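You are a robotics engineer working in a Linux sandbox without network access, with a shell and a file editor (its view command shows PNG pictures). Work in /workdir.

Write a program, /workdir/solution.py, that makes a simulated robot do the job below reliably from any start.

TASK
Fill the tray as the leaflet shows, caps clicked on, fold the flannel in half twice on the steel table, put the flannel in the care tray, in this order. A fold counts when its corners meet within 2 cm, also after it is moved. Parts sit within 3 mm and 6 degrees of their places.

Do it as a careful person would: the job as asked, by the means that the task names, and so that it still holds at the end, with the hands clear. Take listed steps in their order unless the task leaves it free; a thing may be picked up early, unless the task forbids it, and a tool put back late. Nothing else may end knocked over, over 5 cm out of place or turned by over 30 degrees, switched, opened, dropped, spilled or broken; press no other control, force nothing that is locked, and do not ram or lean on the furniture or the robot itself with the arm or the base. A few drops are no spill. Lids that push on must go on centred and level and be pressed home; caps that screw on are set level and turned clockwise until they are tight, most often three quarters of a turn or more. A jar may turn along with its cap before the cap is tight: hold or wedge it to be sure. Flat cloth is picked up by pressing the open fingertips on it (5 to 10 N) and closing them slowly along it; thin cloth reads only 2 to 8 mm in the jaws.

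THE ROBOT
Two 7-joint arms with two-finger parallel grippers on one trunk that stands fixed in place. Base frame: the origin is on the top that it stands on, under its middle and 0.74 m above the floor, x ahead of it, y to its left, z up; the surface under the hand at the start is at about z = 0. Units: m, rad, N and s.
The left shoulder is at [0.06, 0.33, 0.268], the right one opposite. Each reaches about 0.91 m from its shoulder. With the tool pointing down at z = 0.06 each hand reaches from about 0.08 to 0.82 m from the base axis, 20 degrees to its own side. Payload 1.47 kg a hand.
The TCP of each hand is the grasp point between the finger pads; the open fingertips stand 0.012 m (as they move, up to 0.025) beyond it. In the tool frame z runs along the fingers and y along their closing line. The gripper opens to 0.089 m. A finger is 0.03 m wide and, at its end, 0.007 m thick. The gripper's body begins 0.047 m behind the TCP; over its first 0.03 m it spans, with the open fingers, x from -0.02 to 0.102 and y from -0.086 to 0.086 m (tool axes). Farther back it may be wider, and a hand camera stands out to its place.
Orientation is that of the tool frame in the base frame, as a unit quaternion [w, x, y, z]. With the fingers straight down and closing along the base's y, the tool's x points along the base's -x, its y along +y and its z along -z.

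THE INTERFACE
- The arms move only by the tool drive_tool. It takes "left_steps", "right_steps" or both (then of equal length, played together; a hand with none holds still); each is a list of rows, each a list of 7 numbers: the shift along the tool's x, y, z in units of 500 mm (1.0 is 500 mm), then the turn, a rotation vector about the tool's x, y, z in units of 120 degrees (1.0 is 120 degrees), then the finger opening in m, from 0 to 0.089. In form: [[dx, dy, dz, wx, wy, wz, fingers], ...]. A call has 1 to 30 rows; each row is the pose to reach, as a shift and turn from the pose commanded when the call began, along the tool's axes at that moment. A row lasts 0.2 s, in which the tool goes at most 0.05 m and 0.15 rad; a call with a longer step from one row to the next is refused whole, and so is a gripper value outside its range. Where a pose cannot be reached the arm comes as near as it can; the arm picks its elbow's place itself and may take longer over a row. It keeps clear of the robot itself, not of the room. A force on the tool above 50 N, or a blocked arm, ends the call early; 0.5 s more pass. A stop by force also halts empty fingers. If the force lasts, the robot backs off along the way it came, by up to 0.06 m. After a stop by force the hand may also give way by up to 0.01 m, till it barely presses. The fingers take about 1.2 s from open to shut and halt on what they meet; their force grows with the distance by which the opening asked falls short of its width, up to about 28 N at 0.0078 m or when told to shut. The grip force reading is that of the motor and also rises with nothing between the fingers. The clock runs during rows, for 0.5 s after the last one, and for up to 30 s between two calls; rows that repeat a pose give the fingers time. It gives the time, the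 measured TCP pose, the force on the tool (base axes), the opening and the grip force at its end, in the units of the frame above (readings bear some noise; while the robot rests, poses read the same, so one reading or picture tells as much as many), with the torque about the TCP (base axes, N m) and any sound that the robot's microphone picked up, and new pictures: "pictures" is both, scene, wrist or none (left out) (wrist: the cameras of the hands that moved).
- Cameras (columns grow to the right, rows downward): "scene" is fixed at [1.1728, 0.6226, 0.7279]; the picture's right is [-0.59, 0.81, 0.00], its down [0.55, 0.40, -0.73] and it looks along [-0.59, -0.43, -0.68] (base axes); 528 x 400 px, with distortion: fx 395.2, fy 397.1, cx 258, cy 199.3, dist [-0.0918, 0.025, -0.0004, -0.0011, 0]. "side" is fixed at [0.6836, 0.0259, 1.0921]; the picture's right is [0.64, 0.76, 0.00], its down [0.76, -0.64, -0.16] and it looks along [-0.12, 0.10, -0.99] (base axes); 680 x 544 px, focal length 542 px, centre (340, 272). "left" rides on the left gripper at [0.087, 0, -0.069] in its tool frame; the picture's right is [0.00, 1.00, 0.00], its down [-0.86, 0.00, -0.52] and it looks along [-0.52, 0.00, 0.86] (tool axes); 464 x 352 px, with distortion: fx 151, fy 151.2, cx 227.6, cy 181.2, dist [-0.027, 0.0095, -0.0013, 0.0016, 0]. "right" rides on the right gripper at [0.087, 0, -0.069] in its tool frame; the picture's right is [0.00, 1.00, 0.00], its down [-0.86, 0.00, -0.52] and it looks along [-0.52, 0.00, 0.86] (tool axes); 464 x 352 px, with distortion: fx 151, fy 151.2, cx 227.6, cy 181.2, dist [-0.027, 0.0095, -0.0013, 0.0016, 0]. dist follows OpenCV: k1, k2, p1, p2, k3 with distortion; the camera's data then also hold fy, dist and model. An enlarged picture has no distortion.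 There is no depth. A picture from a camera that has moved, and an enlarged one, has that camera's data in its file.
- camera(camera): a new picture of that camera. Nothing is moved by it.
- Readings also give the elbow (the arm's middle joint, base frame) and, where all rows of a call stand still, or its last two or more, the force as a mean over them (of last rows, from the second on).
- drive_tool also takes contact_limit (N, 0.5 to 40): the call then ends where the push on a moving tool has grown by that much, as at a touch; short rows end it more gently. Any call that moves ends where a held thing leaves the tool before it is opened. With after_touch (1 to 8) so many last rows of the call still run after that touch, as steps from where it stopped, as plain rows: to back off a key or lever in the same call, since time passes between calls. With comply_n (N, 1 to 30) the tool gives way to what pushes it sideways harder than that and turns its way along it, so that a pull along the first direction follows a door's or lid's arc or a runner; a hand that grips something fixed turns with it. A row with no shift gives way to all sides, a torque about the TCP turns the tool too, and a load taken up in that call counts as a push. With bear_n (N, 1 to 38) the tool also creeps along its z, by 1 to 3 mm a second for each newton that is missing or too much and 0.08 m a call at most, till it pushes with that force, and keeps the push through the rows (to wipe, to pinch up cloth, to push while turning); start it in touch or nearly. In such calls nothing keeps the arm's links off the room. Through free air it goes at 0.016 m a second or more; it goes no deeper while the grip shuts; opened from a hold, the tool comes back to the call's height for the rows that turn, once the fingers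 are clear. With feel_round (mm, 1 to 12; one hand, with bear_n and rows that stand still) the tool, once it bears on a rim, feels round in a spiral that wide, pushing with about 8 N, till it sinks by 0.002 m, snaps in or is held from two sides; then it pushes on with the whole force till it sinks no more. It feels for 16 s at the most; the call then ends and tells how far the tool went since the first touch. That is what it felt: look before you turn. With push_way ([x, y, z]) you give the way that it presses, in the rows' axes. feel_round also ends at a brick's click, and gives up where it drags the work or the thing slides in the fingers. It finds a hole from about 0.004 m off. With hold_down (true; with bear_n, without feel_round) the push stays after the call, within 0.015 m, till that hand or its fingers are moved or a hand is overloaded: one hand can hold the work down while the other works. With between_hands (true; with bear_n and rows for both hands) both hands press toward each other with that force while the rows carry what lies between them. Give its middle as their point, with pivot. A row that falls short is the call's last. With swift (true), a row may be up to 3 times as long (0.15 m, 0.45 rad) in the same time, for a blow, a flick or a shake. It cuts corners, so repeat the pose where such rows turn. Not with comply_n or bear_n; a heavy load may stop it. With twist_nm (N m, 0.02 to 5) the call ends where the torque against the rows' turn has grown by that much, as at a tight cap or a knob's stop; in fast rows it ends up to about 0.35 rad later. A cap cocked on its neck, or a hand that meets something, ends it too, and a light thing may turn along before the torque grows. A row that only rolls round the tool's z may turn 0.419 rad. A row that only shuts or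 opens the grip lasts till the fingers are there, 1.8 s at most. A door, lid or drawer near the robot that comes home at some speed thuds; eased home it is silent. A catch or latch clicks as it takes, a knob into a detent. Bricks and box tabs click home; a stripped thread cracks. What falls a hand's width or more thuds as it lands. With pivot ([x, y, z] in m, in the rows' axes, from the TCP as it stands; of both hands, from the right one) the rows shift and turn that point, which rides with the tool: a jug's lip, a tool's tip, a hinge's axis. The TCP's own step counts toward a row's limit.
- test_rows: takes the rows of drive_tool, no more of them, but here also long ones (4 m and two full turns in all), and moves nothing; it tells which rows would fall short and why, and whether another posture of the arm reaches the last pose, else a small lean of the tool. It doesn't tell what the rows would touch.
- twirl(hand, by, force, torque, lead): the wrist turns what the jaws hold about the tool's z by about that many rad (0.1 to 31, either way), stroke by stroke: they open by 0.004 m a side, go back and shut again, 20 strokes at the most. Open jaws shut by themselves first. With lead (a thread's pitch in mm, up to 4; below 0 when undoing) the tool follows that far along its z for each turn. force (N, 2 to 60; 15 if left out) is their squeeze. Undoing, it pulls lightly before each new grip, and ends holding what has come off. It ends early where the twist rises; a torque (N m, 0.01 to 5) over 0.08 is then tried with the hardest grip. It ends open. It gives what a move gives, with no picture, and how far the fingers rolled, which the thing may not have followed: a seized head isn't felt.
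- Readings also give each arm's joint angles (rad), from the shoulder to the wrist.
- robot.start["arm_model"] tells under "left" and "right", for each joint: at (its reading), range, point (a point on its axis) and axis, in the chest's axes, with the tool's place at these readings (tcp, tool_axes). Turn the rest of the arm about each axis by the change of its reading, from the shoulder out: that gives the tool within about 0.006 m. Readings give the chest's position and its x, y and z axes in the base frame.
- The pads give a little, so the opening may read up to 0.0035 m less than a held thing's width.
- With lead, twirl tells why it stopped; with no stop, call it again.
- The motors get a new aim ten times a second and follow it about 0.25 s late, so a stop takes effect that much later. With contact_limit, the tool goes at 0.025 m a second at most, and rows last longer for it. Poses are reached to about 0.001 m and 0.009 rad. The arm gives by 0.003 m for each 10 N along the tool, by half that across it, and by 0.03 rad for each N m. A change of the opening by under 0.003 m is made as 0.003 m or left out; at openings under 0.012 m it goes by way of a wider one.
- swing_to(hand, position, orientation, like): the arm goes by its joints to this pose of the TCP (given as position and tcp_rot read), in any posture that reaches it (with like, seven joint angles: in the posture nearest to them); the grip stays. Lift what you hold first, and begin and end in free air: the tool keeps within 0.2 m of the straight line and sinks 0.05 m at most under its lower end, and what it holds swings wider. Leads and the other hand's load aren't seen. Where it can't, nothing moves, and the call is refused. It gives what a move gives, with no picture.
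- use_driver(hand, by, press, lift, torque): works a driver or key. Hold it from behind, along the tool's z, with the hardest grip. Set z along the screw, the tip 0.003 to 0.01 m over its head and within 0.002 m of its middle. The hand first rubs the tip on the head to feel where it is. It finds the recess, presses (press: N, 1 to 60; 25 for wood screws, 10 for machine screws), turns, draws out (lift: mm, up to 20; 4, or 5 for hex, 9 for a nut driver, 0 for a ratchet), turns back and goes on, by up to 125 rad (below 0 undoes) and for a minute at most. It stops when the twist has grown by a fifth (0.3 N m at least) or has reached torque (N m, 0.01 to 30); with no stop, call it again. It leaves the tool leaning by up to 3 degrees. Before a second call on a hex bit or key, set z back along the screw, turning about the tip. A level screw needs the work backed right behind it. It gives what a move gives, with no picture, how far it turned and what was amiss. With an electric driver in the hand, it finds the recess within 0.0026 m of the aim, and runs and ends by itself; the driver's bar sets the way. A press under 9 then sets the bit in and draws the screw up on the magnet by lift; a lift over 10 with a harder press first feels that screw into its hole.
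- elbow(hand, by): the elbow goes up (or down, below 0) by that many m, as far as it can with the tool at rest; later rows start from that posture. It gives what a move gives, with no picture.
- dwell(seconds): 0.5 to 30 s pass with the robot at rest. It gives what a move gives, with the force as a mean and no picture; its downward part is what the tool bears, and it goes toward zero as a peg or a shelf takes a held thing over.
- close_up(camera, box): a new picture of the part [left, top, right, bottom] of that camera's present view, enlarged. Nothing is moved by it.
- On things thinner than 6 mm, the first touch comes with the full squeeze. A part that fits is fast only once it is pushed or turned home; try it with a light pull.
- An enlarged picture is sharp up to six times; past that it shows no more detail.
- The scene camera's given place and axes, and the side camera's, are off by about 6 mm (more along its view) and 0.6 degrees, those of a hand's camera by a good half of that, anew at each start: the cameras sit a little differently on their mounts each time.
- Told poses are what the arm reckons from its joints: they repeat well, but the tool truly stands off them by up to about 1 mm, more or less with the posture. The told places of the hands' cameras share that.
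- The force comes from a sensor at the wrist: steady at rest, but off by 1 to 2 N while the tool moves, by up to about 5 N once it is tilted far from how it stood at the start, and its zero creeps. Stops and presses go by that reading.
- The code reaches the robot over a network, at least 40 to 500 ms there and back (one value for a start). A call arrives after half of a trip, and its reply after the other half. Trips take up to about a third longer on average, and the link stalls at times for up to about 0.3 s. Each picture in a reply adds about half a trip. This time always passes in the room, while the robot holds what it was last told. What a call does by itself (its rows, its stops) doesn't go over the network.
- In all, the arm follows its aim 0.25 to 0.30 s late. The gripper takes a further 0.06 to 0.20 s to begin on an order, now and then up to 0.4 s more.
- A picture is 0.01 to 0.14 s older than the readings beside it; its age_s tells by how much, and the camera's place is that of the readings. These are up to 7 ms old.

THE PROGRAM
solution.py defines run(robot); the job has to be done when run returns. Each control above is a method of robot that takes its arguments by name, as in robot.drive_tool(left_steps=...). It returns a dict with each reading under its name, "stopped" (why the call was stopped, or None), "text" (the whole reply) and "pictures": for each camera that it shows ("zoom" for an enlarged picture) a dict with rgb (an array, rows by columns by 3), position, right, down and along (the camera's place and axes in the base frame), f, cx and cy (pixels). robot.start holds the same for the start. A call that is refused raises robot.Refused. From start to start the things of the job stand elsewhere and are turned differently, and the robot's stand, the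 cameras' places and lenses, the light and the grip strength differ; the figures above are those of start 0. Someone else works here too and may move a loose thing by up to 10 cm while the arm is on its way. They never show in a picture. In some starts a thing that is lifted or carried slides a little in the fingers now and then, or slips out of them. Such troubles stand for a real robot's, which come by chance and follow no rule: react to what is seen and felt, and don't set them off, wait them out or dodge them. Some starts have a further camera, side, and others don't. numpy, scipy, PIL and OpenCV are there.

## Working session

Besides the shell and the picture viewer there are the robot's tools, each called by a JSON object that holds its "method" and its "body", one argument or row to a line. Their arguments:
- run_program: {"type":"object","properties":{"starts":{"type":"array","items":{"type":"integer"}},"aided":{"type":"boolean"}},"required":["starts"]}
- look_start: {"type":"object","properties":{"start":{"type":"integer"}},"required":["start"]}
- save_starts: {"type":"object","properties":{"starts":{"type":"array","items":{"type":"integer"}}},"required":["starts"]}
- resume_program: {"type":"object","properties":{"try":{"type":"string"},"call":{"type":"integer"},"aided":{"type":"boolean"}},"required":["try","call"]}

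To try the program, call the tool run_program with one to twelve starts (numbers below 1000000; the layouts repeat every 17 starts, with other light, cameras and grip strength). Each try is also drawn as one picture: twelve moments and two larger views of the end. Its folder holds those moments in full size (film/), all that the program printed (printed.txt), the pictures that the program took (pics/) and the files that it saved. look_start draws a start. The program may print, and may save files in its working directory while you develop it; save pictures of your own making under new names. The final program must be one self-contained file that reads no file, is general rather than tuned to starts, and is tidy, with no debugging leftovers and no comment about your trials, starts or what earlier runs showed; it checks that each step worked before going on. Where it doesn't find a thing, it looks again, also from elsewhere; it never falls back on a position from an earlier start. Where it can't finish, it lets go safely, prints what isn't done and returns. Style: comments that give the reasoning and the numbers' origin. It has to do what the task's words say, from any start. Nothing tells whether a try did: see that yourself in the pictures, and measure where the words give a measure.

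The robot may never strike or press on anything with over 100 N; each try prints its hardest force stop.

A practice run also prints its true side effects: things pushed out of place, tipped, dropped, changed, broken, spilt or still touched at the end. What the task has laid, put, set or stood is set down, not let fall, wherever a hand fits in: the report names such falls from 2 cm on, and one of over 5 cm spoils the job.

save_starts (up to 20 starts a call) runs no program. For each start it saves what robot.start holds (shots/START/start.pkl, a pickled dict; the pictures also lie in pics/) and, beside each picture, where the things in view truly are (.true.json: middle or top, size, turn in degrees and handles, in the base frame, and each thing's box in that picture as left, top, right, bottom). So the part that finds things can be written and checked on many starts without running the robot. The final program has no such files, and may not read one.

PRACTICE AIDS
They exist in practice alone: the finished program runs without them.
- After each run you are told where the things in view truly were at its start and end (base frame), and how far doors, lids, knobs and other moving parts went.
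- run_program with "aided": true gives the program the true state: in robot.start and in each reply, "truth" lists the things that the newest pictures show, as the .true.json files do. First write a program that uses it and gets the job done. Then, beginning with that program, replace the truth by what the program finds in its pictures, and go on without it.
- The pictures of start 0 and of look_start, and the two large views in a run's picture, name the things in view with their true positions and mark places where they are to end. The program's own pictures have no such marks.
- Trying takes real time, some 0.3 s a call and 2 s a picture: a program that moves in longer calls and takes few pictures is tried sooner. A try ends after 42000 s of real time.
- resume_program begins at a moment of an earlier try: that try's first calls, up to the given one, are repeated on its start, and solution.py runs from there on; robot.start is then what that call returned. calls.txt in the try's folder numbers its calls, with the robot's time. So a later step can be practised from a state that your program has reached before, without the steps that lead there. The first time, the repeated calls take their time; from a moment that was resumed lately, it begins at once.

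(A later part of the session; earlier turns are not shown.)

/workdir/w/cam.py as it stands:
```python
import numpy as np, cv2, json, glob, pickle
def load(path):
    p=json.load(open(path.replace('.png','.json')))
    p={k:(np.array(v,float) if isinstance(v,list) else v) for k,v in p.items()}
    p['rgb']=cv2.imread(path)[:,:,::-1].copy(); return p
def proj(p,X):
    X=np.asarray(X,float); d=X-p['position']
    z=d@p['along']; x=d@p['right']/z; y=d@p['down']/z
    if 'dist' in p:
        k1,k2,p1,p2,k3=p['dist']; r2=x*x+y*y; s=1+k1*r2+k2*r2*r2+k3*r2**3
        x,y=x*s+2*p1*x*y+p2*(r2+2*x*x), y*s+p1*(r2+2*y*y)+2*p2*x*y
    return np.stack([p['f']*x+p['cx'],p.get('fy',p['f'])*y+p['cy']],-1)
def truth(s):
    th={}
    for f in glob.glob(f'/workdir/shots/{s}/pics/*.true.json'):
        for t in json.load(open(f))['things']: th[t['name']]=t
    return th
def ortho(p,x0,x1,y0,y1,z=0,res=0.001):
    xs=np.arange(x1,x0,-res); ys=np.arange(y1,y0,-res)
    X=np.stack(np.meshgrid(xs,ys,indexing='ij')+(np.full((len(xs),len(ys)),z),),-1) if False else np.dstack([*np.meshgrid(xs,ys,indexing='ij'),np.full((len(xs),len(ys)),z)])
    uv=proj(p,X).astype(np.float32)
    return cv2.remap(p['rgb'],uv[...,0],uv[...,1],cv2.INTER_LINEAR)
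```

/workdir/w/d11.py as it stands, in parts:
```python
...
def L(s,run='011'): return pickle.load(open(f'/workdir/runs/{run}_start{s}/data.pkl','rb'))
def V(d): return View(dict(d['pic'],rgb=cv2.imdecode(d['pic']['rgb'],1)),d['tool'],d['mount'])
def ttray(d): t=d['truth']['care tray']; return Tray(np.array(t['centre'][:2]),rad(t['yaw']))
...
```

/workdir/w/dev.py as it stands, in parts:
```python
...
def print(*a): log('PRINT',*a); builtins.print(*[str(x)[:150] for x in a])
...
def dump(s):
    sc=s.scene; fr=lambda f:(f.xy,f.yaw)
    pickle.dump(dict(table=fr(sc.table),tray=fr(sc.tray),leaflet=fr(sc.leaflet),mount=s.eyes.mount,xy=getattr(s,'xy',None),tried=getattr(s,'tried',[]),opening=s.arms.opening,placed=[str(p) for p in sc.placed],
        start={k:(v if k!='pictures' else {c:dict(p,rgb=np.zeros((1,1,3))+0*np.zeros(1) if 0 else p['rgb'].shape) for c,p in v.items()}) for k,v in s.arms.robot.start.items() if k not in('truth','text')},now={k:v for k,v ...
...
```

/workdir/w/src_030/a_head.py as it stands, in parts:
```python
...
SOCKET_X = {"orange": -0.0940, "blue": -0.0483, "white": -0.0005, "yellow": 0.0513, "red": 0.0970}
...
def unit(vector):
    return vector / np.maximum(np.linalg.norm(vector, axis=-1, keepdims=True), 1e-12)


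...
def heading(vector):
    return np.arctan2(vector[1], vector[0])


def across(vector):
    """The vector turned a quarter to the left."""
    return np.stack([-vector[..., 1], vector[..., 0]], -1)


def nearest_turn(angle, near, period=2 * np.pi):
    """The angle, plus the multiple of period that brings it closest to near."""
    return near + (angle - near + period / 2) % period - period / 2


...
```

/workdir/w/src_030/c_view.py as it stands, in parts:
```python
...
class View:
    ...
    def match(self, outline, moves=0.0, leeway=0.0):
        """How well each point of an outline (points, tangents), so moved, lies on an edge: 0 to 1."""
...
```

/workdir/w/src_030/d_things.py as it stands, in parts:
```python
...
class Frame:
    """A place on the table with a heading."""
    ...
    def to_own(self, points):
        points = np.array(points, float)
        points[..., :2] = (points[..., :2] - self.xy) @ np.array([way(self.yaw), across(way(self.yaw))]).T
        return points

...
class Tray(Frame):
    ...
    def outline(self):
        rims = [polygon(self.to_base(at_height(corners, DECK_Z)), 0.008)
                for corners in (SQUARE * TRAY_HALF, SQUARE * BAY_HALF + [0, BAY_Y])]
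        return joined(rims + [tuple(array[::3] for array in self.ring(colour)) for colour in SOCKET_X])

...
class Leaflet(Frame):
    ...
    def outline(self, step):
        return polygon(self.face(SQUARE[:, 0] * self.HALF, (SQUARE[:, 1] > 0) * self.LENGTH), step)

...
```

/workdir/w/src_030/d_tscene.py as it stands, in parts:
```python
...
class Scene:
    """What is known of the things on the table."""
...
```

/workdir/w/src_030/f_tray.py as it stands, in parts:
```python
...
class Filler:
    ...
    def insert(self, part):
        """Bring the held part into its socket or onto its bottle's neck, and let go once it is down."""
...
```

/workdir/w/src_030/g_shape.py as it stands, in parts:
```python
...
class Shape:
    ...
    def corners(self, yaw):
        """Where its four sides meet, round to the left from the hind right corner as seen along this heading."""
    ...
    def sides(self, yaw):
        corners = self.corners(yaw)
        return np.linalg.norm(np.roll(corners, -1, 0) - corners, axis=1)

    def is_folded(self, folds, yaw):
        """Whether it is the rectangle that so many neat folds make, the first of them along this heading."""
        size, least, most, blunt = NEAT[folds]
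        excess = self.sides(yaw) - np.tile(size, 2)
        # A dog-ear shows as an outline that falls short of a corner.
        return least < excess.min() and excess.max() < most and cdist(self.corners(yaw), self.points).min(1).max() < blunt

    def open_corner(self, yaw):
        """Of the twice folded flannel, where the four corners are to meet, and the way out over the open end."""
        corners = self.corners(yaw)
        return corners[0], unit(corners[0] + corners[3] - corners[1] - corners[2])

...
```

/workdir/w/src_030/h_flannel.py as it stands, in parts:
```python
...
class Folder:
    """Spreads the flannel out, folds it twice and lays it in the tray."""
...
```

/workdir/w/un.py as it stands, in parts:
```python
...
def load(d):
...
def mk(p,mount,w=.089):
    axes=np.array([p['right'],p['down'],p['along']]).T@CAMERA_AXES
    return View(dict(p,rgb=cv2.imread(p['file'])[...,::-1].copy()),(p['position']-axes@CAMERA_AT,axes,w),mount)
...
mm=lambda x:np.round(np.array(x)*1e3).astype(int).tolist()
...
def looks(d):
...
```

View /workdir/runs/030_start910/film.png

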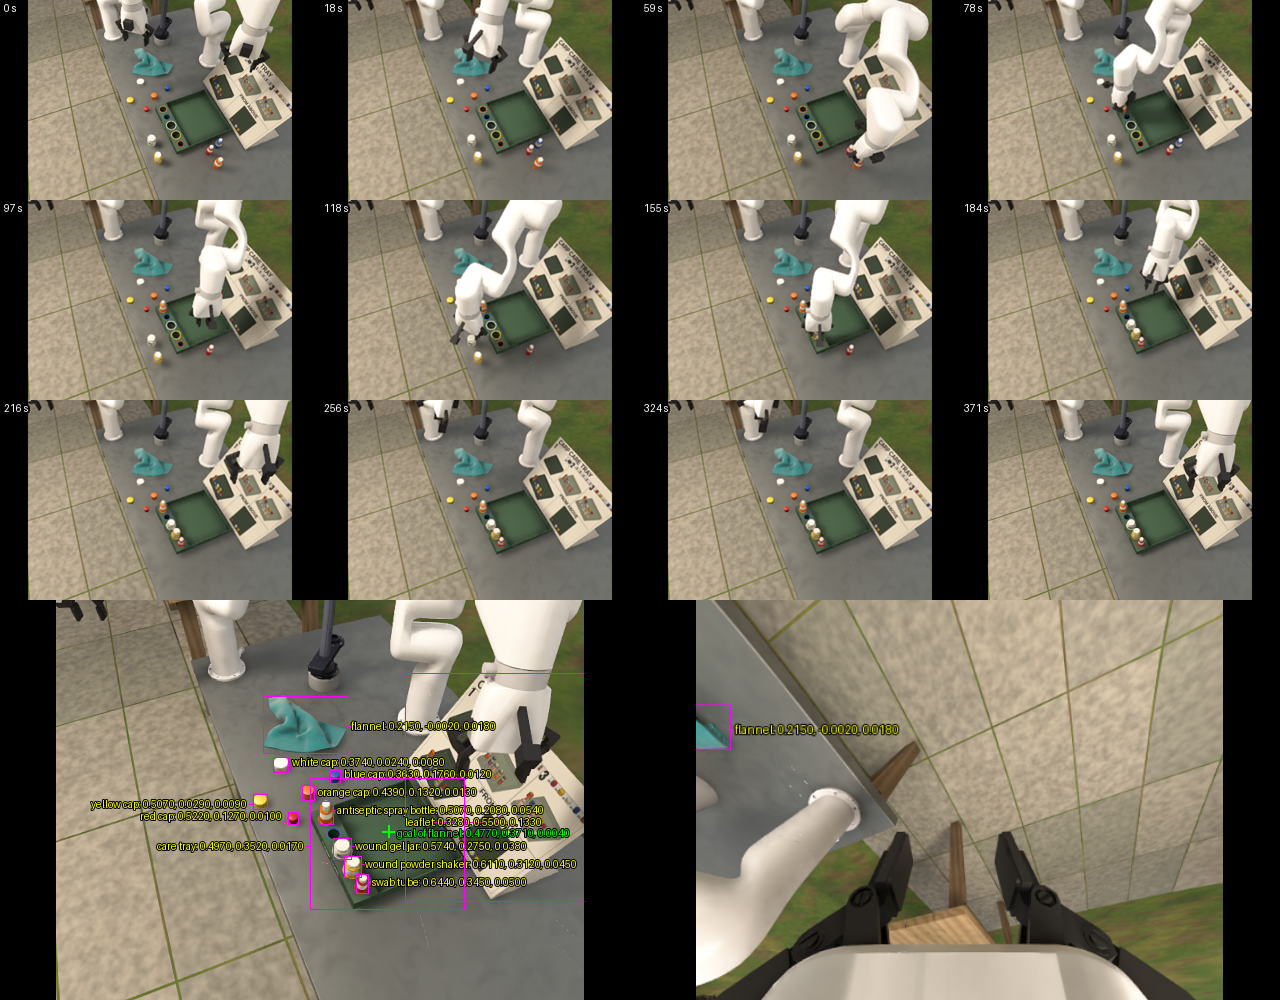

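```bash
cd /workdir/w; python3 - <<'E'
from un import *
ims=[]
for s,t0,t1 in ((910,80,112),(918,0,0),(916,0,0)):
    d=f'/workdir/runs/030_start{s}'; P=load(d)
    print(s)
    for p in P:
        v=mk(p,np.zeros(6))
        if p['kind']=='zoom' and 55<p['t']<(130 if s==910 else 330 if s==918 else 150) and v.tool[0][2]<.3: print(p['call'],round(p['t']),mm(v.tool[0]),round(np.degrees(np.arccos(np.clip(-v.tool[1][2,2],-1,1)))),round(np.degrees(heading(v.tool[1][:,0]))),end=' | ')
    print()
E
sed -n 44,62p ../runs/030_start910/calls.txt | tr '\n' ';'; grep -il "left the tool" ../runs/0*/log.txt | wc -l; grep -h -B3 "left the tool" ../runs/0{10,11,19,23,25}*/log.txt | grep -v "flannel\|take\|spread\|tips\|above" | cut -c1-170 | head -80
```

```text
910
30 60 [668, 517, 126] 1 -143 | 32 64 [666, 516, 58] 0 -143 | 35 70 [508, 210, 115] 0 -105 | 42 80 [507, 209, 155] 0 -105 | 44 86 [578, 497, 116] 10 18 | 46 89 [574, 498, 58] 10 18 | 66 119 [672, 220, 117] 0 -10 | 68 122 [671, 223, 57] 1 -10 | 71 128 [574, 276, 112] 1 -6 | 
918
31 64 [818, 283, 125] 20 -4 | 33 68 [818, 284, 61] 20 -3 | 36 75 [537, 173, 117] 20 22 | 43 85 [538, 172, 155] 20 22 | 45 88 [613, 524, 116] 1 19 | 47 92 [612, 523, 57] 1 19 | 50 99 [572, 206, 113] 0 26 | 57 108 [573, 205, 155] 0 26 | 59 112 [710, 597, 117] 10 22 | 61 116 [709, 595, 58] 10 22 | 64 122 [607, 239, 114] 10 26 | 71 132 [607, 239, 156] 10 26 | 73 136 [796, 410, 117] 20 6 | 75 140 [795, 412, 60] 20 6 | 78 147 [641, 276, 115] 20 20 | 84 154 [642, 275, 116] 20 20 | 90 160 [643, 276, 116] 20 20 | 97 170 [643, 275, 155] 20 20 | 99 173 [736, 353, 116] 1 7 | 101 177 [738, 353, 56] 0 7 | 104 181 [678, 310, 111] 1 28 | 110 188 [679, 309, 111] 1 28 | 118 200 [680, 309, 156] 0 28 | 120 203 [695, 179, 81] 1 -14 | 122 207 [693, 180, 29] 1 -14 | 125 213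 [542, 173, 144] 1 17 | 133 223 [542, 172, 155] 1 17 | 140 236 [519, -24, 80] 0 -38 | 142 240 [519, -23, 29] 0 -38 | 162 268 [414, 72, 79] 0 -21 | 164 272 [414, 74, 28] 1 -21 | 167 278 [611, 239, 113] 1 20 | 175 288 [610, 240, 156] 1 20 | 182 303 [352, -143, 68] 1 -58 | 184 306 [356, -139, 29] 1 -58 | 187 314 [647, 276, 126] 1 25 | 194 323 [646, 276, 156] 1 25 | 
916
28 56 [539, 182, 146] 1 -167 | 32 69 [691, 484, 124] 0 -146 | 34 73 [691, 485, 58] 1 -146 | 38 85 [484, 110, 113] 0 -28 | 45 95 [484, 110, 155] 0 -27 | 47 100 [479, 486, 117] 0 -25 | 49 103 [478, 487, 58] 1 -25 | 52 111 [514, 145, 114] 0 33 | 59 120 [513, 145, 156] 1 33 | 61 125 [741, 543, 116] 10 17 | 63 130 [738, 545, 58] 10 17 | 
44 85.8 s close_up;45 89.3 s drive_tool;46 89.4 s close_up;47 91.5 s drive_tool;48 93.7 s drive_tool;49 94.9 s drive_tool;50 95.9 s drive_tool;51 96.8 s drive_tool;52 98.4 s drive_tool;53 102.7 s drive_tool;54 102.7 s camera;55 102.9 s close_up;56 103.0 s close_up;57 105.8 s drive_tool;58 105.9 s camera;59 106.2 s close_up;60 106.4 s close_up;61 109.2 s drive_tool;62 109.3 s camera;45
    close_up None {'3.49 times; it has an f, cx and cy of its own': ''}
lifted slide mm [-0.4  0.2  0.4] 0 w 0.0338
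   MOVED orange cap [0.695, 0.179, 0.013] [0.704, 0.178, 0.013] t 113.4 tcp [0.6421, 0.2739, 0.1369]
    drive_tool stopped in row 8 (left hand): the held thing left the tool; the commanded pose is now the measured one {'stopped in row 8 (left hand)': 'the held thing lef
TROUBLE stopped in row 8 (left hand): the held thing left the tool; the commanded pose is now the measured one
--
grip 0.0216 23.1
    close_up None {'2.47 times; it has an f, cx and cy of its own': ''}
lifted slide mm [ 1.   0.8 -0.8] 0 w 0.0216
    drive_tool stopped in row 8 (left hand): the held thing left the tool; the commanded pose is now the measured one {'stopped in row 8 (left hand)': 'the held thing lef
TROUBLE stopped in row 8 (left hand): the held thing left the tool; the commanded pose is now the measured one
--
== yellow bottle t 124 yaw 16 pitch 10 room 0.074 open 0.056 j3 -0.216
    close_up None {'3.04 times; it has an f, cx and cy of its own': ''}
grip 0.0341 26.9
    drive_tool stopped in row 3 (left hand): the held thing left the tool; the commanded pose is now the measured one {'stopped in row 3 (left hand)': 'the held thing lef
TROUBLE stopped in row 3 (left hand): the held thing left the tool; the commanded pose is now the measured one
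--
[84 153] placed yellow bottle [-1, -1, 0]
[91 164]   hold [0, -1, -1] tilt 0.2
[107 182]   hold [-1, -2, 0] tilt 0.4
[110 188]     ['survey'] drive_tool  stopped in row 18 (left hand): the held thing left the tool; the commanded pose is now the measured one thud
[110 188] PRINT Setback with the red bottle: stopped in row 18 (left hand): the held thing left the tool; the commanded pose is now the measured one
--
--
[44 94] placed orange bottle [-1, 0, 0]
[51 109]   hold [0, -1, 0] tilt 0.2
[58 120] placed blue bottle [0, -1, 0]
[64 132]     ['insert'] drive_tool  stopped in row 6 (left hand): the held thing left the tool; the commanded pose is now the measured one 
[64 132] PRINT Setback with the white bottle: stopped in row 6 (left hand): the held thing left the tool; the commanded pose is now the measured one
--
[174 331]   set_down
[176 333]   hold [1, 1, -1] tilt 90.7
[178 337]     ['set_down'] swing_to  None 
[179 342]     ['set_down'] drive_tool  stopped in row 19 (left hand): the held thing left the tool; the commanded pose is now the measured one thud
[179 342] PRINT Setback with the white bottle: stopped in row 19 (left hand): the held thing left the tool; the commanded pose is now the measured one
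--
--
--
[667 1038]    MOVED swab tube [0.624, 0.257, 0.052] [0.628, 0.256, 0.053]
[667 1038]    MOVED yellow cap [0.591, 0.221, 0.077] [0.597, 0.219, 0.078]
[667 1038]    MOVED care tray [0.475, 0.255, 0.017] [0.479, 0.256, 0.017]
--
[686 1138]    MOVED yellow cap [0.614, 0.221, 0.077] [0.618, 0.22, 0.077]
[686 1138]    MOVED care tray [0.501, 0.265, 0.017] [0.503, 0.258, 0.017]
--
[708 1182]    MOVED white cap [0.58, 0.182, 0.064] [0.584, 0.179, 0.064]
[708 1182]    MOVED yellow cap [0.618, 0.22, 0.077] [0.624, 0.214, 0.077]
[708 1182]    MOVED care tray [0.503, 0.258, 0.017] [0.513, 0.259, 0.017]
--
[725 1222]    MOVED yellow cap [0.624, 0.214, 0.077] [0.625, 0.219, 0.077]
[725 1222]    MOVED care tray [0.513, 0.259, 0.017] [0.516, 0.272, 0.017]
--
[745 1267]    MOVED white cap [0.592, 0.196, 0.08] [0.194, 0.094, 0.335]
[745 1267]    MOVED yellow cap [0.639, 0.219, 0.094] [0.229, 0.12, 0.367]
[745 1267]    MOVED care tray [0.545, 0.289, 0.027] [0.178, 0.183, 0.261]
--
[859 1523]    MOVED mouth drops bottle [0.348, 0.258, 0.017] [0.351, 0.263, 0.017]
[859 1523]    MOVED blue cap [0.317, 0.253, 0.017] [0.319, 0.257, 0.017]
--
[930 1674]    MOVED blue cap [0.335, 0.088, 0.028] [0.274, 0.182, 0.017]
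[930 1674]    MOVED care tray [0.305, 0.126, 0.034] [0.271, 0.208, 0.017]
[930 1674]    MOVED leaflet [0.296, 0.538, 0.133] [0.309, 0.611, 0.133]
--
[950 1710]    MOVED swab tube [0.318, 0.132, 0.015] [0.259, 0.156, 0.024]
[950 1710]    MOVED blue cap [0.282, 0.173, 0.017] [0.231, 0.19, 0.029]
[950 1710]    MOVED care tray [0.279, 0.199, 0.017] [0.243, 0.234, 0.035]
--
[967 1741]    MOVED swab tube [0.262, 0.163, 0.015] [0.266, 0.16, 0.015]
[967 1741]    MOVED blue cap [0.236, 0.204, 0.017] [0.239, 0.2, 0.017]
[967 1741]    MOVED care tray [0.245, 0.236, 0.017] [0.249, 0.233, 0.017]
--
--
--
--
[1062 1929]    MOVED swab tube [0.28, 0.149, 0.015] [0.275, 0.145, 0.025]
[1062 1929]    MOVED blue cap [0.247, 0.18, 0.017] [0.242, 0.176, 0.03]
[1062 1929]    MOVED care tray [0.252, 0.225, 0.017] [0.249, 0.221, 0.037]
--
[174 345]     ['press'] drive_tool  None snap
```

```bash
cd /workdir/runs; for d in 0{11,19,23,25}_start*; do awk -v d=$d '/PRINT Setback with the (orange|blue|white|yellow|red).*(left the tool|in the fingers)/{print d, $0; n=6; next} n>0 && /sort_out|inspect|MOVED/{print "      ", $0; n--}' $d/log.txt | cut -c1-200 | head -8; done; grep -h "Setback with the [a-z]* \(cap\|bottle\).*\(left the tool\|in the fingers\)" 0{26,29,30}_start*/printed.txt | cut -c1-70; cat ../w/d11.py
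```

```text
011_start204 [110 188] PRINT Setback with the red bottle: stopped in row 18 (left hand): the held thing left the tool; the commanded pose is now the measured one
       [126 201] sort_out {'red bottle': [6, 14, 27]} missing []
       [134 218]   inspect red bottle [6, 14, 27] -> (array([-0.04 , -0.999, -0.008]), [0, 0, 0])
011_start211 [64 132] PRINT Setback with the white bottle: stopped in row 6 (left hand): the held thing left the tool; the commanded pose is now the measured one
       [80 150] sort_out {'white bottle': [3, 2, 0]} missing []
       [151 277]   inspect white bottle [3, 2, 0] -> (array([-0.177, -0.984, -0.006]), [0, -1, 0])
       [169 315]   inspect white bottle [0, -4, 1] -> (array([-0.742, -0.67 , -0.014]), [-2, 0, 0])
011_start211 [179 342] PRINT Setback with the white bottle: stopped in row 19 (left hand): the held thing left the tool; the commanded pose is now the measured one
       [195 358] sort_out {'white bottle': [4, 5, 0]} missing []
       [203 379]   inspect white bottle [4, 5, 0] -> (array([-0.593, -0.805, -0.02 ]), [-1, -1, 0])
       [211 403]    MOVED leaflet [0.327, 0.528, 0.133] [0.332, 0.527, 0.133]
011_start220 [181 359] PRINT Setback with the yellow cap: stopped in row 9 (left hand): the held thing left the tool; the commanded pose is now the measured one
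       [197 379] sort_out {'yellow cap': [0, -1, 0]} missing []
       [216 416] sort_out {'yellow cap': [0, -1, 0]} missing []
       [224 435]   inspect yellow cap [0, -1, 0] -> (array([-0.355, -0.935, -0.009]), [0, 0, 0])
       [242 464] sort_out {'yellow cap': [0, -1, 0]} missing []
       [250 483]   inspect red cap [1, 0, 0] -> (array([0., 0., 1.]), [0, 0, -1])
       [277 534]   inspect yellow cap [0, -1, 0] -> (array([-0.349, -0.937, -0.   ]), [-1, 0, 0])
019_start682 [105 183] PRINT Setback with the orange bottle: stopped in row 5 (left hand): the held thing left the tool; the commanded pose is now the measured one
       [121 198] sort_out {} missing []
       [129 210]   inspect orange bottle [0, 1, 0] -> (array([-0.004, -0.006,  1.   ]), [0, 0, 0])
019_start691 [140 282] PRINT Setback with the blue cap: stopped in row 14 (left hand): the held thing left the tool; the commanded pose is now the measured one
       [156 300] sort_out {} missing ['blue cap']
       [232 431] sort_out {} missing ['blue cap']
       [244 445] sort_out {} missing ['blue cap']
       [260 464] sort_out {} missing ['blue cap']
       [278 488] sort_out {} missing ['blue cap']
       [290 502] sort_out {} missing ['blue cap']
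023_start861 [34 72] PRINT Setback with the orange bottle: stopped in row 5 (left hand): the held thing left the tool; the commanded pose is now the measured one
       [50 89] sort_out {} missing []
       [120 211]     ['inspect'] swing_to  None 
       [126 218]   inspect orange bottle [1, 1, 0] -> (array([ 0.   , -0.001,  1.   ]), [0, 0, 0])
       [163 274] sort_out {} missing []
       [182 304] sort_out {} missing []
       [247 414]     ['inspect'] swing_to  None 
023_start866 [129 228] PRINT Setback with the blue cap: stopped in row 11 (left hand): the held thing left the tool; the commanded pose is now the measured one
       [145 243] sort_out {} missing []
       [211 361]   inspect blue cap [2, 0, -1] -> None
       [227 377] sort_out {} missing []
       [233 387]   inspect blue cap [-2, 2, -1] -> None
       [245 399] sort_out {} missing []
       [251 410]   inspect blue cap [2, -2, -1] -> None
025_start882 [36 84] PRINT Setback with the orange bottle: stopped in row 9 (left hand): the held thing left the tool; the commanded pose is now the measured one
       [52 103] sort_out {'orange bottle': [-2, -1, 0]} missing []
025_start882 [104 219] PRINT Setback with the red bottle: stopped in row 9 (left hand): the held thing left the tool; the commanded pose is now the measured one
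       [120 238] sort_out {'orange bottle': [-2, -1, 0]} missing []
       [128 260]   inspect orange bottle [-2, -1, 0] -> (array([ 0.809,  0.588, -0.01 ]), [-1, 1, 0])
       [146 306]     ['inspect'] swing_to  None 
       [148 309]   inspect orange bottle [0, -1, -1] -> (array([-0.077,  0.997, -0.009]), [-1, 0, 0])
       [164 353]     ['inspect'] swing_to  None 
Setback with the yellow bottle: stopped in row 4 (left hand): the held
Setback with the orange bottle: stopped in row 15 (left hand): the hel
Setback with the white bottle: stopped in row 5 (left hand): the held 
Setback with the blue bottle: stopped in row 9 (left hand): the held t
Setback with the blue bottle: stopped in row 8 (left hand): the held t
Setback with the white bottle: stopped in row 6 (left hand): the held 
Setback with the blue cap: stopped in row 14 (left hand): the held thi
from dat import *
g=lib(); globals().update({k:v for k,v in g.items() if k!='__name__'})
def L(s,run='011'): return pickle.load(open(f'/workdir/runs/{run}_start{s}/data.pkl','rb'))
def V(d): return View(dict(d['pic'],rgb=cv2.imdecode(d['pic']['rgb'],1)),d['tool'],d['mount'])
def ttray(d): t=d['truth']['care tray']; return Tray(np.array(t['centre'][:2]),rad(t['yaw']))
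def draw(im,v,pts,c=(255,0,255)):
    for u in v.project(pts): cv2.circle(im,tuple(np.clip(u,-99,999).astype(int)),0,c,-1)
    return im
```

```bash
cd /workdir/w; cat > slips.py <<'E'
from d11 import *
import re
NM={'orange bottle':'antiseptic spray bottle','blue bottle':'mouth drops bottle','white bottle':'wound gel jar','yellow bottle':'wound powder shaker','red bottle':'swab tube'}
mm=lambda x:np.round(np.array(x)*1e3).astype(int).tolist()
for run in('011','019','023','025'):
  for d in sorted(glob.glob(f'/workdir/runs/{run}_start*')):
    ev=[m for l in open(d+'/log.txt') for m in [re.match(r'\[(\d+) (\d+)\] PRINT Setback with the (\w+ (?:cap|bottle)): stopped in row (\d+).*left the tool',l)] if m]
    if not ev or d.endswith('219'): continue
    D=pickle.load(open(d+'/data.pkl','rb'))
    for m in ev:
        n=int(m[1]); nm=NM.get(m[3],m[3]); b=[x for x in D if x['n']<n][-1]; a=[x for x in D if x['n']>n][:40]; tr=ttray(b)
        pos=[tuple(x['truth'][nm]['centre']) for x in a if nm in x['truth']]; pos=[p for i,p in enumerate(pos) if i==0 or p!=pos[i-1]]
        print(d[-12:],m[3],'row',m[4],b['tag'],'from',mm(tr.to_own(b['tool'][0])),'socket x',SOCKET_X[m[3].split()[0]],'then',[mm(tr.to_own(p)) for p in pos[:4]])
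E
python3 slips.py; grep -n "0.036\|0.032" src_0*/f_tray.py | cut -c1-140
```

```text
011_start204 red bottle row 18 bring/insert from [99, -111, 113] socket x 0.097 then [[-338, -109, 11], [-338, -109, 144]]
011_start211 white bottle row 6 bring/pick/confirm from [269, 118, 56] socket x -0.0005 then [[166, 40, 19]]
011_start211 white bottle row 19 bring/set_down/check_hold from [-274, -146, 164] socket x -0.0005 then [[80, 11, 23], [80, 12, 155], [274, 39, 194], [274, 41, 213]]
011_start220 yellow cap row 9 bring/pick/confirm from [-247, -89, 29] socket x 0.0513 then [[-150, -137, 17]]
019_start682 orange bottle row 5 bring/pick/confirm from [-26, -376, 59] socket x -0.094 then [[-31, -374, 42], [-95, -110, 97], [-95, -109, 54], [-95, -110, 54]]
019_start691 blue cap row 14 bring/pick/confirm from [300, -138, 33] socket x -0.0483 then [[318, -1401, -727]]
023_start861 orange bottle row 5 bring/pick/confirm from [200, 30, 57] socket x -0.094 then [[201, 30, 42], [-91, -110, 97], [-91, -110, 54]]
023_start866 blue cap row 11 bring/pick/confirm from [-295, -140, 28] socket x -0.0483 then [[-363, -140, 13]]
025_start882 orange bottle row 9 bring/pick/confirm from [327, -39, 56] socket x -0.094 then [[348, -63, 15], [347, -61, 154], [253, 24, 33]]
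025_start882 red bottle row 9 bring/pick/confirm from [207, -96, 57] socket x 0.097 then [[182, -94, 38], [100, -108, 93], [99, -109, 50]]
src_023/f_tray.py:238:            needs.append(next((z for z in np.arange(0.036 - points[:, 2].min(), 0.2, 0.01)
src_023/f_tray.py:244:        arms.move({"left": [*path[:-1:3], path[-1], goal]}, 0.032)
src_024/f_tray.py:238:            needs.append(next((z for z in np.arange(0.036 - points[:, 2].min(), 0.2, 0.01)
src_024/f_tray.py:244:        arms.move({"left": [*path[:-1:3], path[-1], goal]}, 0.032)
src_025/f_tray.py:238:            needs.append(next((z for z in np.arange(0.036 - points[:, 2].min(), 0.2, 0.01)
src_025/f_tray.py:244:        arms.move({"left": [*path[:-1:3], path[-1], goal]}, 0.032)
src_026/f_tray.py:249:            needs.append(next((z for z in np.arange(0.036 - points[:, 2].min(), 0.2, 0.01)
src_026/f_tray.py:255:        arms.move({"left": [*path[:-1:3], path[-1], goal]}, 0.032)
src_027/f_tray.py:249:            needs.append(next((z for z in np.arange(0.036 - points[:, 2].min(), 0.2, 0.01)
src_027/f_tray.py:255:        arms.move({"left": [*path[:-1:3], path[-1], goal]}, 0.032)
src_028pre/f_tray.py:250:            needs.append(next((z for z in np.arange(0.036 - points[:, 2].min(), 0.2, 0.01)
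src_028pre/f_tray.py:256:        arms.move({"left": [*path[:-1:3], path[-1], goal]}, 0.032)
src_029/f_tray.py:250:            needs.append(next((z for z in np.arange(0.036 - points[:, 2].min(), 0.2, 0.01)
src_029/f_tray.py:256:        arms.move({"left": [*path[:-1:3], path[-1], goal]}, 0.032)
src_030/f_tray.py:254:            needs.append(next((z for z in np.arange(0.036 - points[:, 2].min(), 0.2, 0.01)
src_030/f_tray.py:260:        arms.move({"left": [*path[:-1:3], path[-1], goal]}, 0.032)
```

```bash
cd /workdir/w; cat > t030.py <<'E'
import numpy as np
T={908:(45,[0.513,0.347],[[0.516,0.251,0.01],[0.511,0.249,0.014],[0.516,0.25,0.022],[0.506,0.252,0.007]]),
909:(45,[0.507,0.351],[[0.51,0.253,0.023],[0.51,0.253,0.029],[0.512,0.249,0.007],[0.509,0.257,0.013]]),
911:(45,[0.476,0.384],[[0.483,0.288,0.016],[0.472,0.285,0.019],[0.479,0.287,0.028],[0.481,0.285,0.011]]),
912:(45,[0.514,0.345],[[0.508,0.251,0.013],[0.512,0.247,0.019],[0.521,0.25,0.028],[0.51,0.244,0.007]]),
913:(46,[0.517,0.346],[[0.513,0.252,0.01],[0.512,0.247,0.016],[0.514,0.256,0.029],[0.504,0.261,0.007]]),
914:(-142,[0.533,0.181],[[0.527,0.086,0.012],[0.518,0.084,0.016],[0.53,0.087,0.025],[0.521,0.085,0.007]]),
915:(45,[0.514,0.275],[[0.507,0.178,0.019],[0.511,0.179,0.029],[0.504,0.18,0.007],[0.509,0.175,0.012]]),
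916:(52,[0.437,0.28],[[0.458,0.186,0.015],[0.446,0.183,0.018],[0.462,0.188,0.031],[0.448,0.184,0.007]]),
917:(45,[0.514,0.351],[[0.526,0.257,0.011],[0.515,0.253,0.011],[0.518,0.249,0.023],[0.506,0.263,0.007]]),
919:(-142,[0.546,0.286],[[0.531,0.188,0.013],[0.535,0.188,0.019],[0.534,0.192,0.025],[0.53,0.188,0.007]])}
if __name__=='__main__':
  A=[]
  for s,(y,c,k) in T.items():
    k=np.array(k); k=k[np.argsort(k[:,2],kind='stable')]; d=k[:,:2].mean(0)-c; h=np.degrees(np.arctan2(d[1],d[0]))-45; h=np.radians(h+(y-h+45)%90-45); o=np.array([np.cos(h),np.sin(h)]); a=np.array([-o[1],o[0]])
    e=(k[1:,:2]-k[0,:2])@np.array([o,a]).T*1e3; A.append(e); print(s,e.round().tolist())
  print(np.mean(A,0).round(1).tolist(),np.std(A,0).round(1).tolist())
E
python3 t030.py; python3 un2.py 030 908 909 911 912 913 914 915 916 917 919
```

```text
908 [[-6.0, 8.0], [-1.0, 6.0], [-6.0, 8.0]]
909 [[-4.0, -8.0], [-1.0, -4.0], [-1.0, -4.0]]
911 [[-4.0, -1.0], [6.0, -6.0], [-0.0, -3.0]]
912 [[-4.0, -6.0], [-4.0, -1.0], [-12.0, 4.0]]
913 [[0.0, 13.0], [5.0, 15.0], [-3.0, 11.0]]
914 [[-5.0, 3.0], [3.0, -1.0], [-8.0, 4.0]]
915 [[0.0, 7.0], [-1.0, 4.0], [-4.0, 6.0]]
916 [[-8.0, 7.0], [2.0, -1.0], [-12.0, 9.0]]
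917 [[-10.0, 18.0], [1.0, 13.0], [1.0, 18.0]]
919 [[-1.0, 1.0], [-4.0, 3.0], [-6.0, -1.0]]
[[-4.1, 4.1], [0.6, 2.8], [-5.1, 5.2]] [[3.2, 7.7], [3.2, 6.8], [4.3, 6.5]]
908 353:0.23 406:0.89 455:0.97 492:0.49[293, 149, 304, 149] 520:0.25 [table 2.3/12.0 f1] 561:0.26 [TRAY 2.4/10.8 f1]
909 417:0.23 473:0.96 519:0.98 557:0.50[294, 149, 303, 153] 586:0.25 [table 2.0/6.7 f1] 632:0.25 [TRAY 2.0/4.2 f1]
911 349:0.36 407:0.87 460:0.86 507:0.88 551:0.87 599:0.88 647:0.88 700:0.87 749:0.98 787:0.49[293, 148, 304, 147] 815:0.25 [table 3.4/6.4 f1] 857:0.26 [TRAY 7.0/9.4 f1]
912 510:0.36 571:0.98 613:0.49[295, 148, 303, 148] 651:0.24 [table 3.1/3.3 f1] 702:0.25 [TRAY 9.0/11.3 f1]
913 356:0.35 407:0.98 444:0.50[295, 148, 303, 152] 472:0.25 [table 3.6/5.9 f1] 515:0.25 [TRAY 9.2/9.2 f1]
914 438:0.36 486:0.98 527:0.49[295, 148, 302, 146] 560:0.25 [table 6.6/9.2 f1] 604:0.25 [TRAY 12.9/12.9 f1]
915 371:0.23 423:0.93 473:0.99 510:0.49[295, 148, 304, 147] 541:0.55 591:0.98 628:0.50[295, 149, 304, 150] 660:0.47[157, 338, 161, 335] 707:0.41 710:0.41 750:0.42 802:0.45[122, 403, 119, 331] 804:0.46[119, 418, 122, 337] 854:0.51[72, 276, 244, 400] 908:0.46[172, 278, 398, 114] 939:0.48[108, 374, 128, 479] 941:0.48[106, 373, 127, 476] 997:0.53[416, 129, 410, 133] 1026:0.35 1081:0.42 1110:0.42 1163:0.95 1202:0.49[294, 149, 303, 149] 1232:0.25 [table 7.5/10.3 f1] 1278:0.25 [TRAY 4.6/4.6 f1]
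916 448:0.39 503:0.98 542:0.49[295, 148, 304, 148] 574:0.25 [table 10.9/10.9 f1] 618:0.26 [TRAY 16.8/16.8 f1]
917 370:0.24 424:0.82 477:0.98 515:0.50[292, 149, 305, 150] 544:0.26 [table 2.0/14.0 f1] 587:0.26 [TRAY 1.1/14.3 f1]
919 389:0.35 436:0.98 478:0.49[293, 147, 305, 147] 509:0.24 [table 2.6/6.0 f1] 554:0.25 [TRAY 5.1/6.9 f1]/workdir/w/un.py:39: RuntimeWarning: invalid value encountered in arccos
  v=mk(p,m); z=v.tool[0][2]; pitch=np.degrees(np.arccos(-v.tool[1][2,2]))
/workdir/w/un.py:39: RuntimeWarning: invalid value encountered in arccos
  v=mk(p,m); z=v.tool[0][2]; pitch=np.degrees(np.arccos(-v.tool[1][2,2]))
```

View /tmp/a.png

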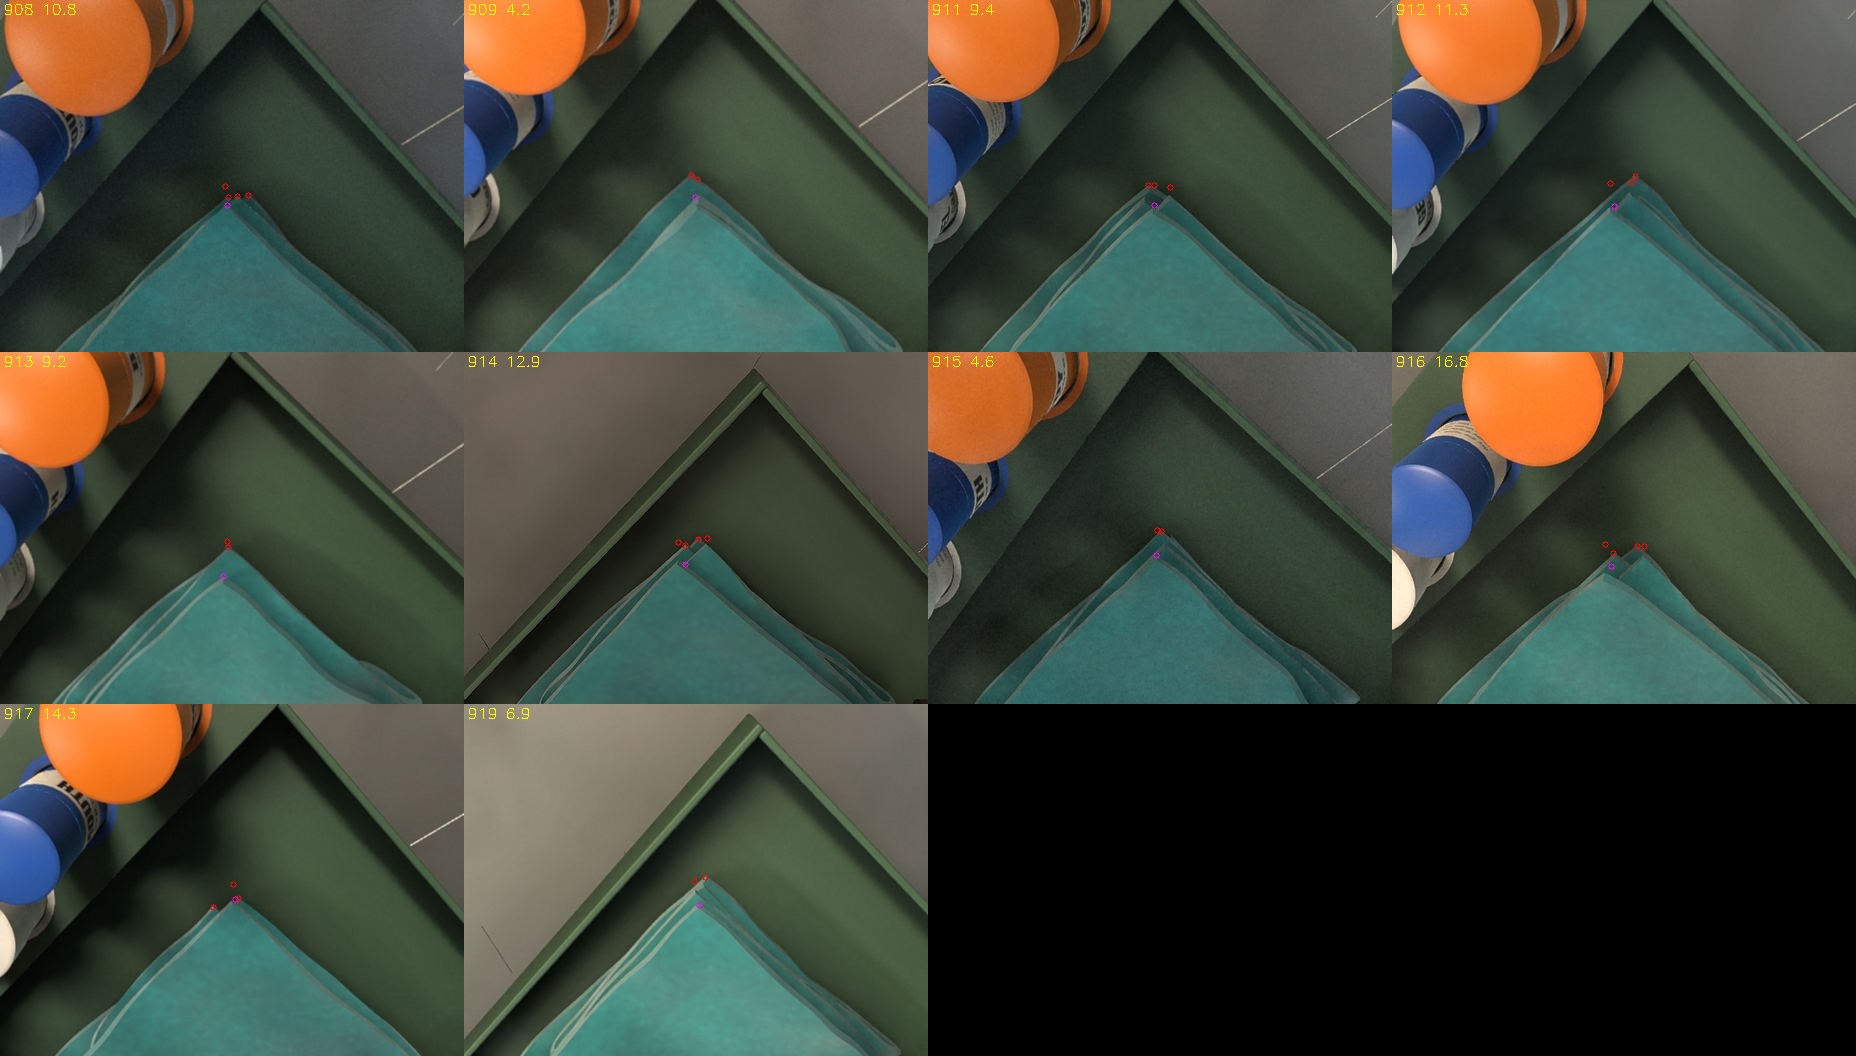

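```bash
cd /workdir/w; cat > sv4.py <<'E'
from d11 import *
R=pickle.load(open('/workdir/w/stacks.pkl','rb'))
class Ey:
    def close(s,*a): return s.v
O=[]
for r in R:
    sc=Scene(); sc.table=Frame(*r['table']); sc.tray=Tray(*r['tray']); sc.tray_tone=r['tone']; f=Folder(None,Ey(),sc,None,None); f.eyes.v=V(r['d'])
    sh=f.outline(r['c'],.014,.17); o=unit(r['k'][:,:2].mean(0)-r['c']); tray=r['kind']=='tray'
    y=nearest_turn(sc.tray.yaw,heading(o)+np.pi*.75,np.pi/2) if tray else sc.table.yaw
    if not sh.is_folded(2,y): continue
    c,o=sh.open_corner(y); a=across(o); cs=sh.corners(y); k=r['k'][np.argsort(r['k'][:,2])]
    O.append((tray,r['spread'],sh.sides(y)[3],(c-k[0,:2])@a,sh.sides(y)[0],(c-k[0,:2])@o,sh.sides(y)[1]))
O=np.array(O); pickle.dump(O,open('/tmp/O4.pkl','wb'))
for t in(1,0):
    A=O[O[:,0]==t]*1e3
    for nm,j in(('aside',2),('out',4)):
        p=np.polyfit(A[:,j],A[:,j+1],1); print(t,nm,len(A),'fit',p.round(2),'res',(A[:,j+1]-np.polyval(p,A[:,j])).std().round(1),'sd',A[:,j+1].std().round(1))
        print('   ',[(round(x),round(y)) for x,y in sorted(A[:,j:j+2].tolist())[-28:]])
E
python3 sv4.py; python3 - <<'E'
from un import *
from t030 import T
for s,(y,c,k) in T.items():
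    d=f'/workdir/runs/030_start{s}'; sc,L=looks(d); p,v,sh,two,ing=L[-1]; k=np.array(k); k=k[np.argsort(k[:,2],kind='stable')]
    o=unit(k[:,:2].mean(0)-c); yy=nearest_turn(sc.tray.yaw,heading(o)+np.pi*.75,np.pi/2); cc,o=sh.open_corner(yy)
    print(s,mm(sh.sides(yy)),'bottom inside by aside,out',mm([(cc-k[0,:2])@across(o),(cc-k[0,:2])@o]))
E
```

```text
1 aside 83 fit [  0.38 -49.84] res 6.8 sd 7.0
    [(153, 3), (153, 3), (153, 7), (153, 5), (153, 7), (153, 6), (154, 19), (154, 19), (154, 20), (154, 25), (154, 20), (154, 18), (154, 10), (154, 21), (154, 2), (154, -2), (155, 5), (155, 9), (156, 12), (157, 16), (158, 20), (158, 6), (159, 3), (159, 17), (160, 8), (160, 4), (161, 10), (163, 4)]
1 out 83 fit [   1.08 -156.49] res 6.4 sd 8.3
    [(154, 15), (154, 16), (154, -1), (154, 18), (154, 14), (154, 17), (155, 20), (155, 19), (155, 14), (155, 13), (155, 2), (155, 11), (155, 25), (155, 21), (155, 16), (156, 6), (156, 12), (157, 13), (157, 14), (157, 13), (157, 7), (158, 1), (158, 24), (159, 5), (159, 4), (160, 15), (161, 19), (162, 17)]
0 aside 82 fit [   0.98 -143.72] res 4.8 sd 6.1
    [(152, 9), (152, 0), (152, -1), (152, 0), (152, 12), (152, 7), (153, 9), (153, 10), (153, 12), (153, 7), (153, 5), (154, -7), (154, 0), (154, 8), (154, 3), (155, 12), (155, 14), (156, 0), (156, -7), (157, 13), (158, 13), (158, 4), (158, 17), (158, 20), (158, 2), (159, 16), (160, 17), (163, 21)]
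0 out 82 fit [   0.9  -127.53] res 5.6 sd 6.7
    [(149, 6), (149, 14), (149, 12), (149, 6), (150, 11), (150, -3), (150, 12), (150, 3), (150, 10), (150, 3), (150, 13), (150, 7), (151, 13), (151, 17), (151, 18), (151, 12), (151, 16), (151, 23), (152, 10), (152, 14), (152, 5), (152, 31), (154, 0), (155, 7), (155, 7), (155, 8), (159, 2), (159, 14)]
908 [147, 158, 151, 154] bottom inside by aside,out [11, 1]
909 [146, 155, 150, 155] bottom inside by aside,out [-1, 2]
911 [150, 156, 146, 155] bottom inside by aside,out [0, 7]
912 [147, 156, 150, 152] bottom inside by aside,out [3, -2]
913 [156, 149, 149, 150] bottom inside by aside,out [19, 10]
914 [152, 154, 145, 151] bottom inside by aside,out [5, 5]
915 [146, 157, 147, 153] bottom inside by aside,out [7, 0]
916 [151, 157, 147, 154] bottom inside by aside,out [11, 3]
917 [146, 160, 155, 154] bottom inside by aside,out [21, 5]
919 [143, 157, 148, 148] bottom inside by aside,out [2, -4]/workdir/w/un.py:39: RuntimeWarning: invalid value encountered in arccos
  v=mk(p,m); z=v.tool[0][2]; pitch=np.degrees(np.arccos(-v.tool[1][2,2]))
```

```bash
cd /workdir/w; cat > cy.py <<'E'
"carry paths over all layouts, without pictures"
import sys; sys.path.insert(0,'/workdir/w')
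from fake import *
import matplotlib
E
python3 -c "import matplotlib" ; cat plan.py | head -30; for d in ../runs/030_start*; do awk '{a[NR]=$NF; t[NR]=$2} END{for(i=4;i<=NR;i++) if(a[i]=="swing_to" && a[i-3]=="close_up" && t[i]<400) printf "%s ", t[i]; print ""}' $d/calls.txt; done; grep -h MOVED ../runs/0{19,23,25}_start*/log.txt | grep -v "tray\|leaflet" | awk '{print $4,$5,$6}' | sort | uniq -c | sort -rn | head
```

```text
import numpy as np, cv2, pickle,glob
from cam import truth
def full(k):
    T=truth(k)
    if 'care tray' not in T:
        for f in glob.glob('/workdir/runs/01*_start*/data.pkl'):
            if int(f.split('start')[1].split('/')[0])%17==k:
                T={**pickle.load(open(f,'rb'))[3]['truth'],**T}; break
    return T
if __name__=='__main__':
  ims=[]
  for k in range(17):
    T=full(k); y=np.radians(T['steel table']['yaw']); U=np.array([np.cos(y),np.sin(y)]); V=np.array([-U[1],U[0]]); o=V*(np.array(T['steel table']['top'][:2])@V-.375)
    own=lambda p:np.array([(np.array(p[:2])-o)@U,(np.array(p[:2])-o)@V])
    im=np.full((400,600,3),255,np.uint8); P=lambda q:(int((q[0]+.3)*440),int(380-q[1]*440))
    for g in np.arange(0,1.01,.1): cv2.line(im,P([g,0]),P([g,.7]),(225,225,225),1)
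    for g in np.arange(.1,.71,.1): cv2.line(im,P([0,g]),P([1,g]),(225,225,225),1)
    cv2.line(im,P([-.3,0]),P([1.1,0]),(0,0,0),1)
    if 'care tray' not in T: continue
    t=T['care tray']; a=np.radians(t['yaw'])-y; R=np.array([[np.cos(a),-np.sin(a)],[np.sin(a),np.cos(a)]]); c=own(t['centre'])
    S=np.array([[-1,-1],[1,-1],[1,1],[-1,1]])
    cv2.polylines(im,[np.array([P(c+R@(s*[.125,.1375])) for s in S])],1,(0,140,0),2); cv2.line(im,P(c+R@[-.1,-.109]),P(c+R@[.1,-.109]),(0,0,255),8)
    L=T['leaflet']; b=np.radians(L['yaw'])-y; R2=np.array([[np.cos(b),-np.sin(b)],[np.sin(b),np.cos(b)]]); cv2.polylines(im,[np.array([P(own(L['centre'])+R2@(s*[.21,.0965])) for s in S])],1,(200,0,200),1)
    for p in([.06,.33],[.06,-.33],[0,0]): cv2.circle(im,P(own(p)),int(.06*440),(0,0,0),2)
    cv2.polylines(im,[np.array([P(own(q)) for q in T['flannel']['own_corners']])],1,(0,180,180),2)
    for n,t2 in T.items():
        if 'centre' in t2 and n not in('care tray','leaflet','flannel'): cv2.circle(im,P(own(t2['centre'])),6,(255,100,0),1)
    cv2.putText(im,str(k),(5,30),0,1,(0,0,0),2); ims.append(im)
    print(k,'tray',c.round(3),round(np.degrees(a)),'mast',own([0,0]).round(3)[1])
  from dat import sheet



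356.5 

362.9 

38.5 
272.9 
377.5 


      2 swab tube [0.682,
      1 swab tube [0.45,Traceback (most recent call last):
  File "<string>", line 1, in <module>
    import matplotlib
ModuleNotFoundError: No module named 'matplotlib'
```

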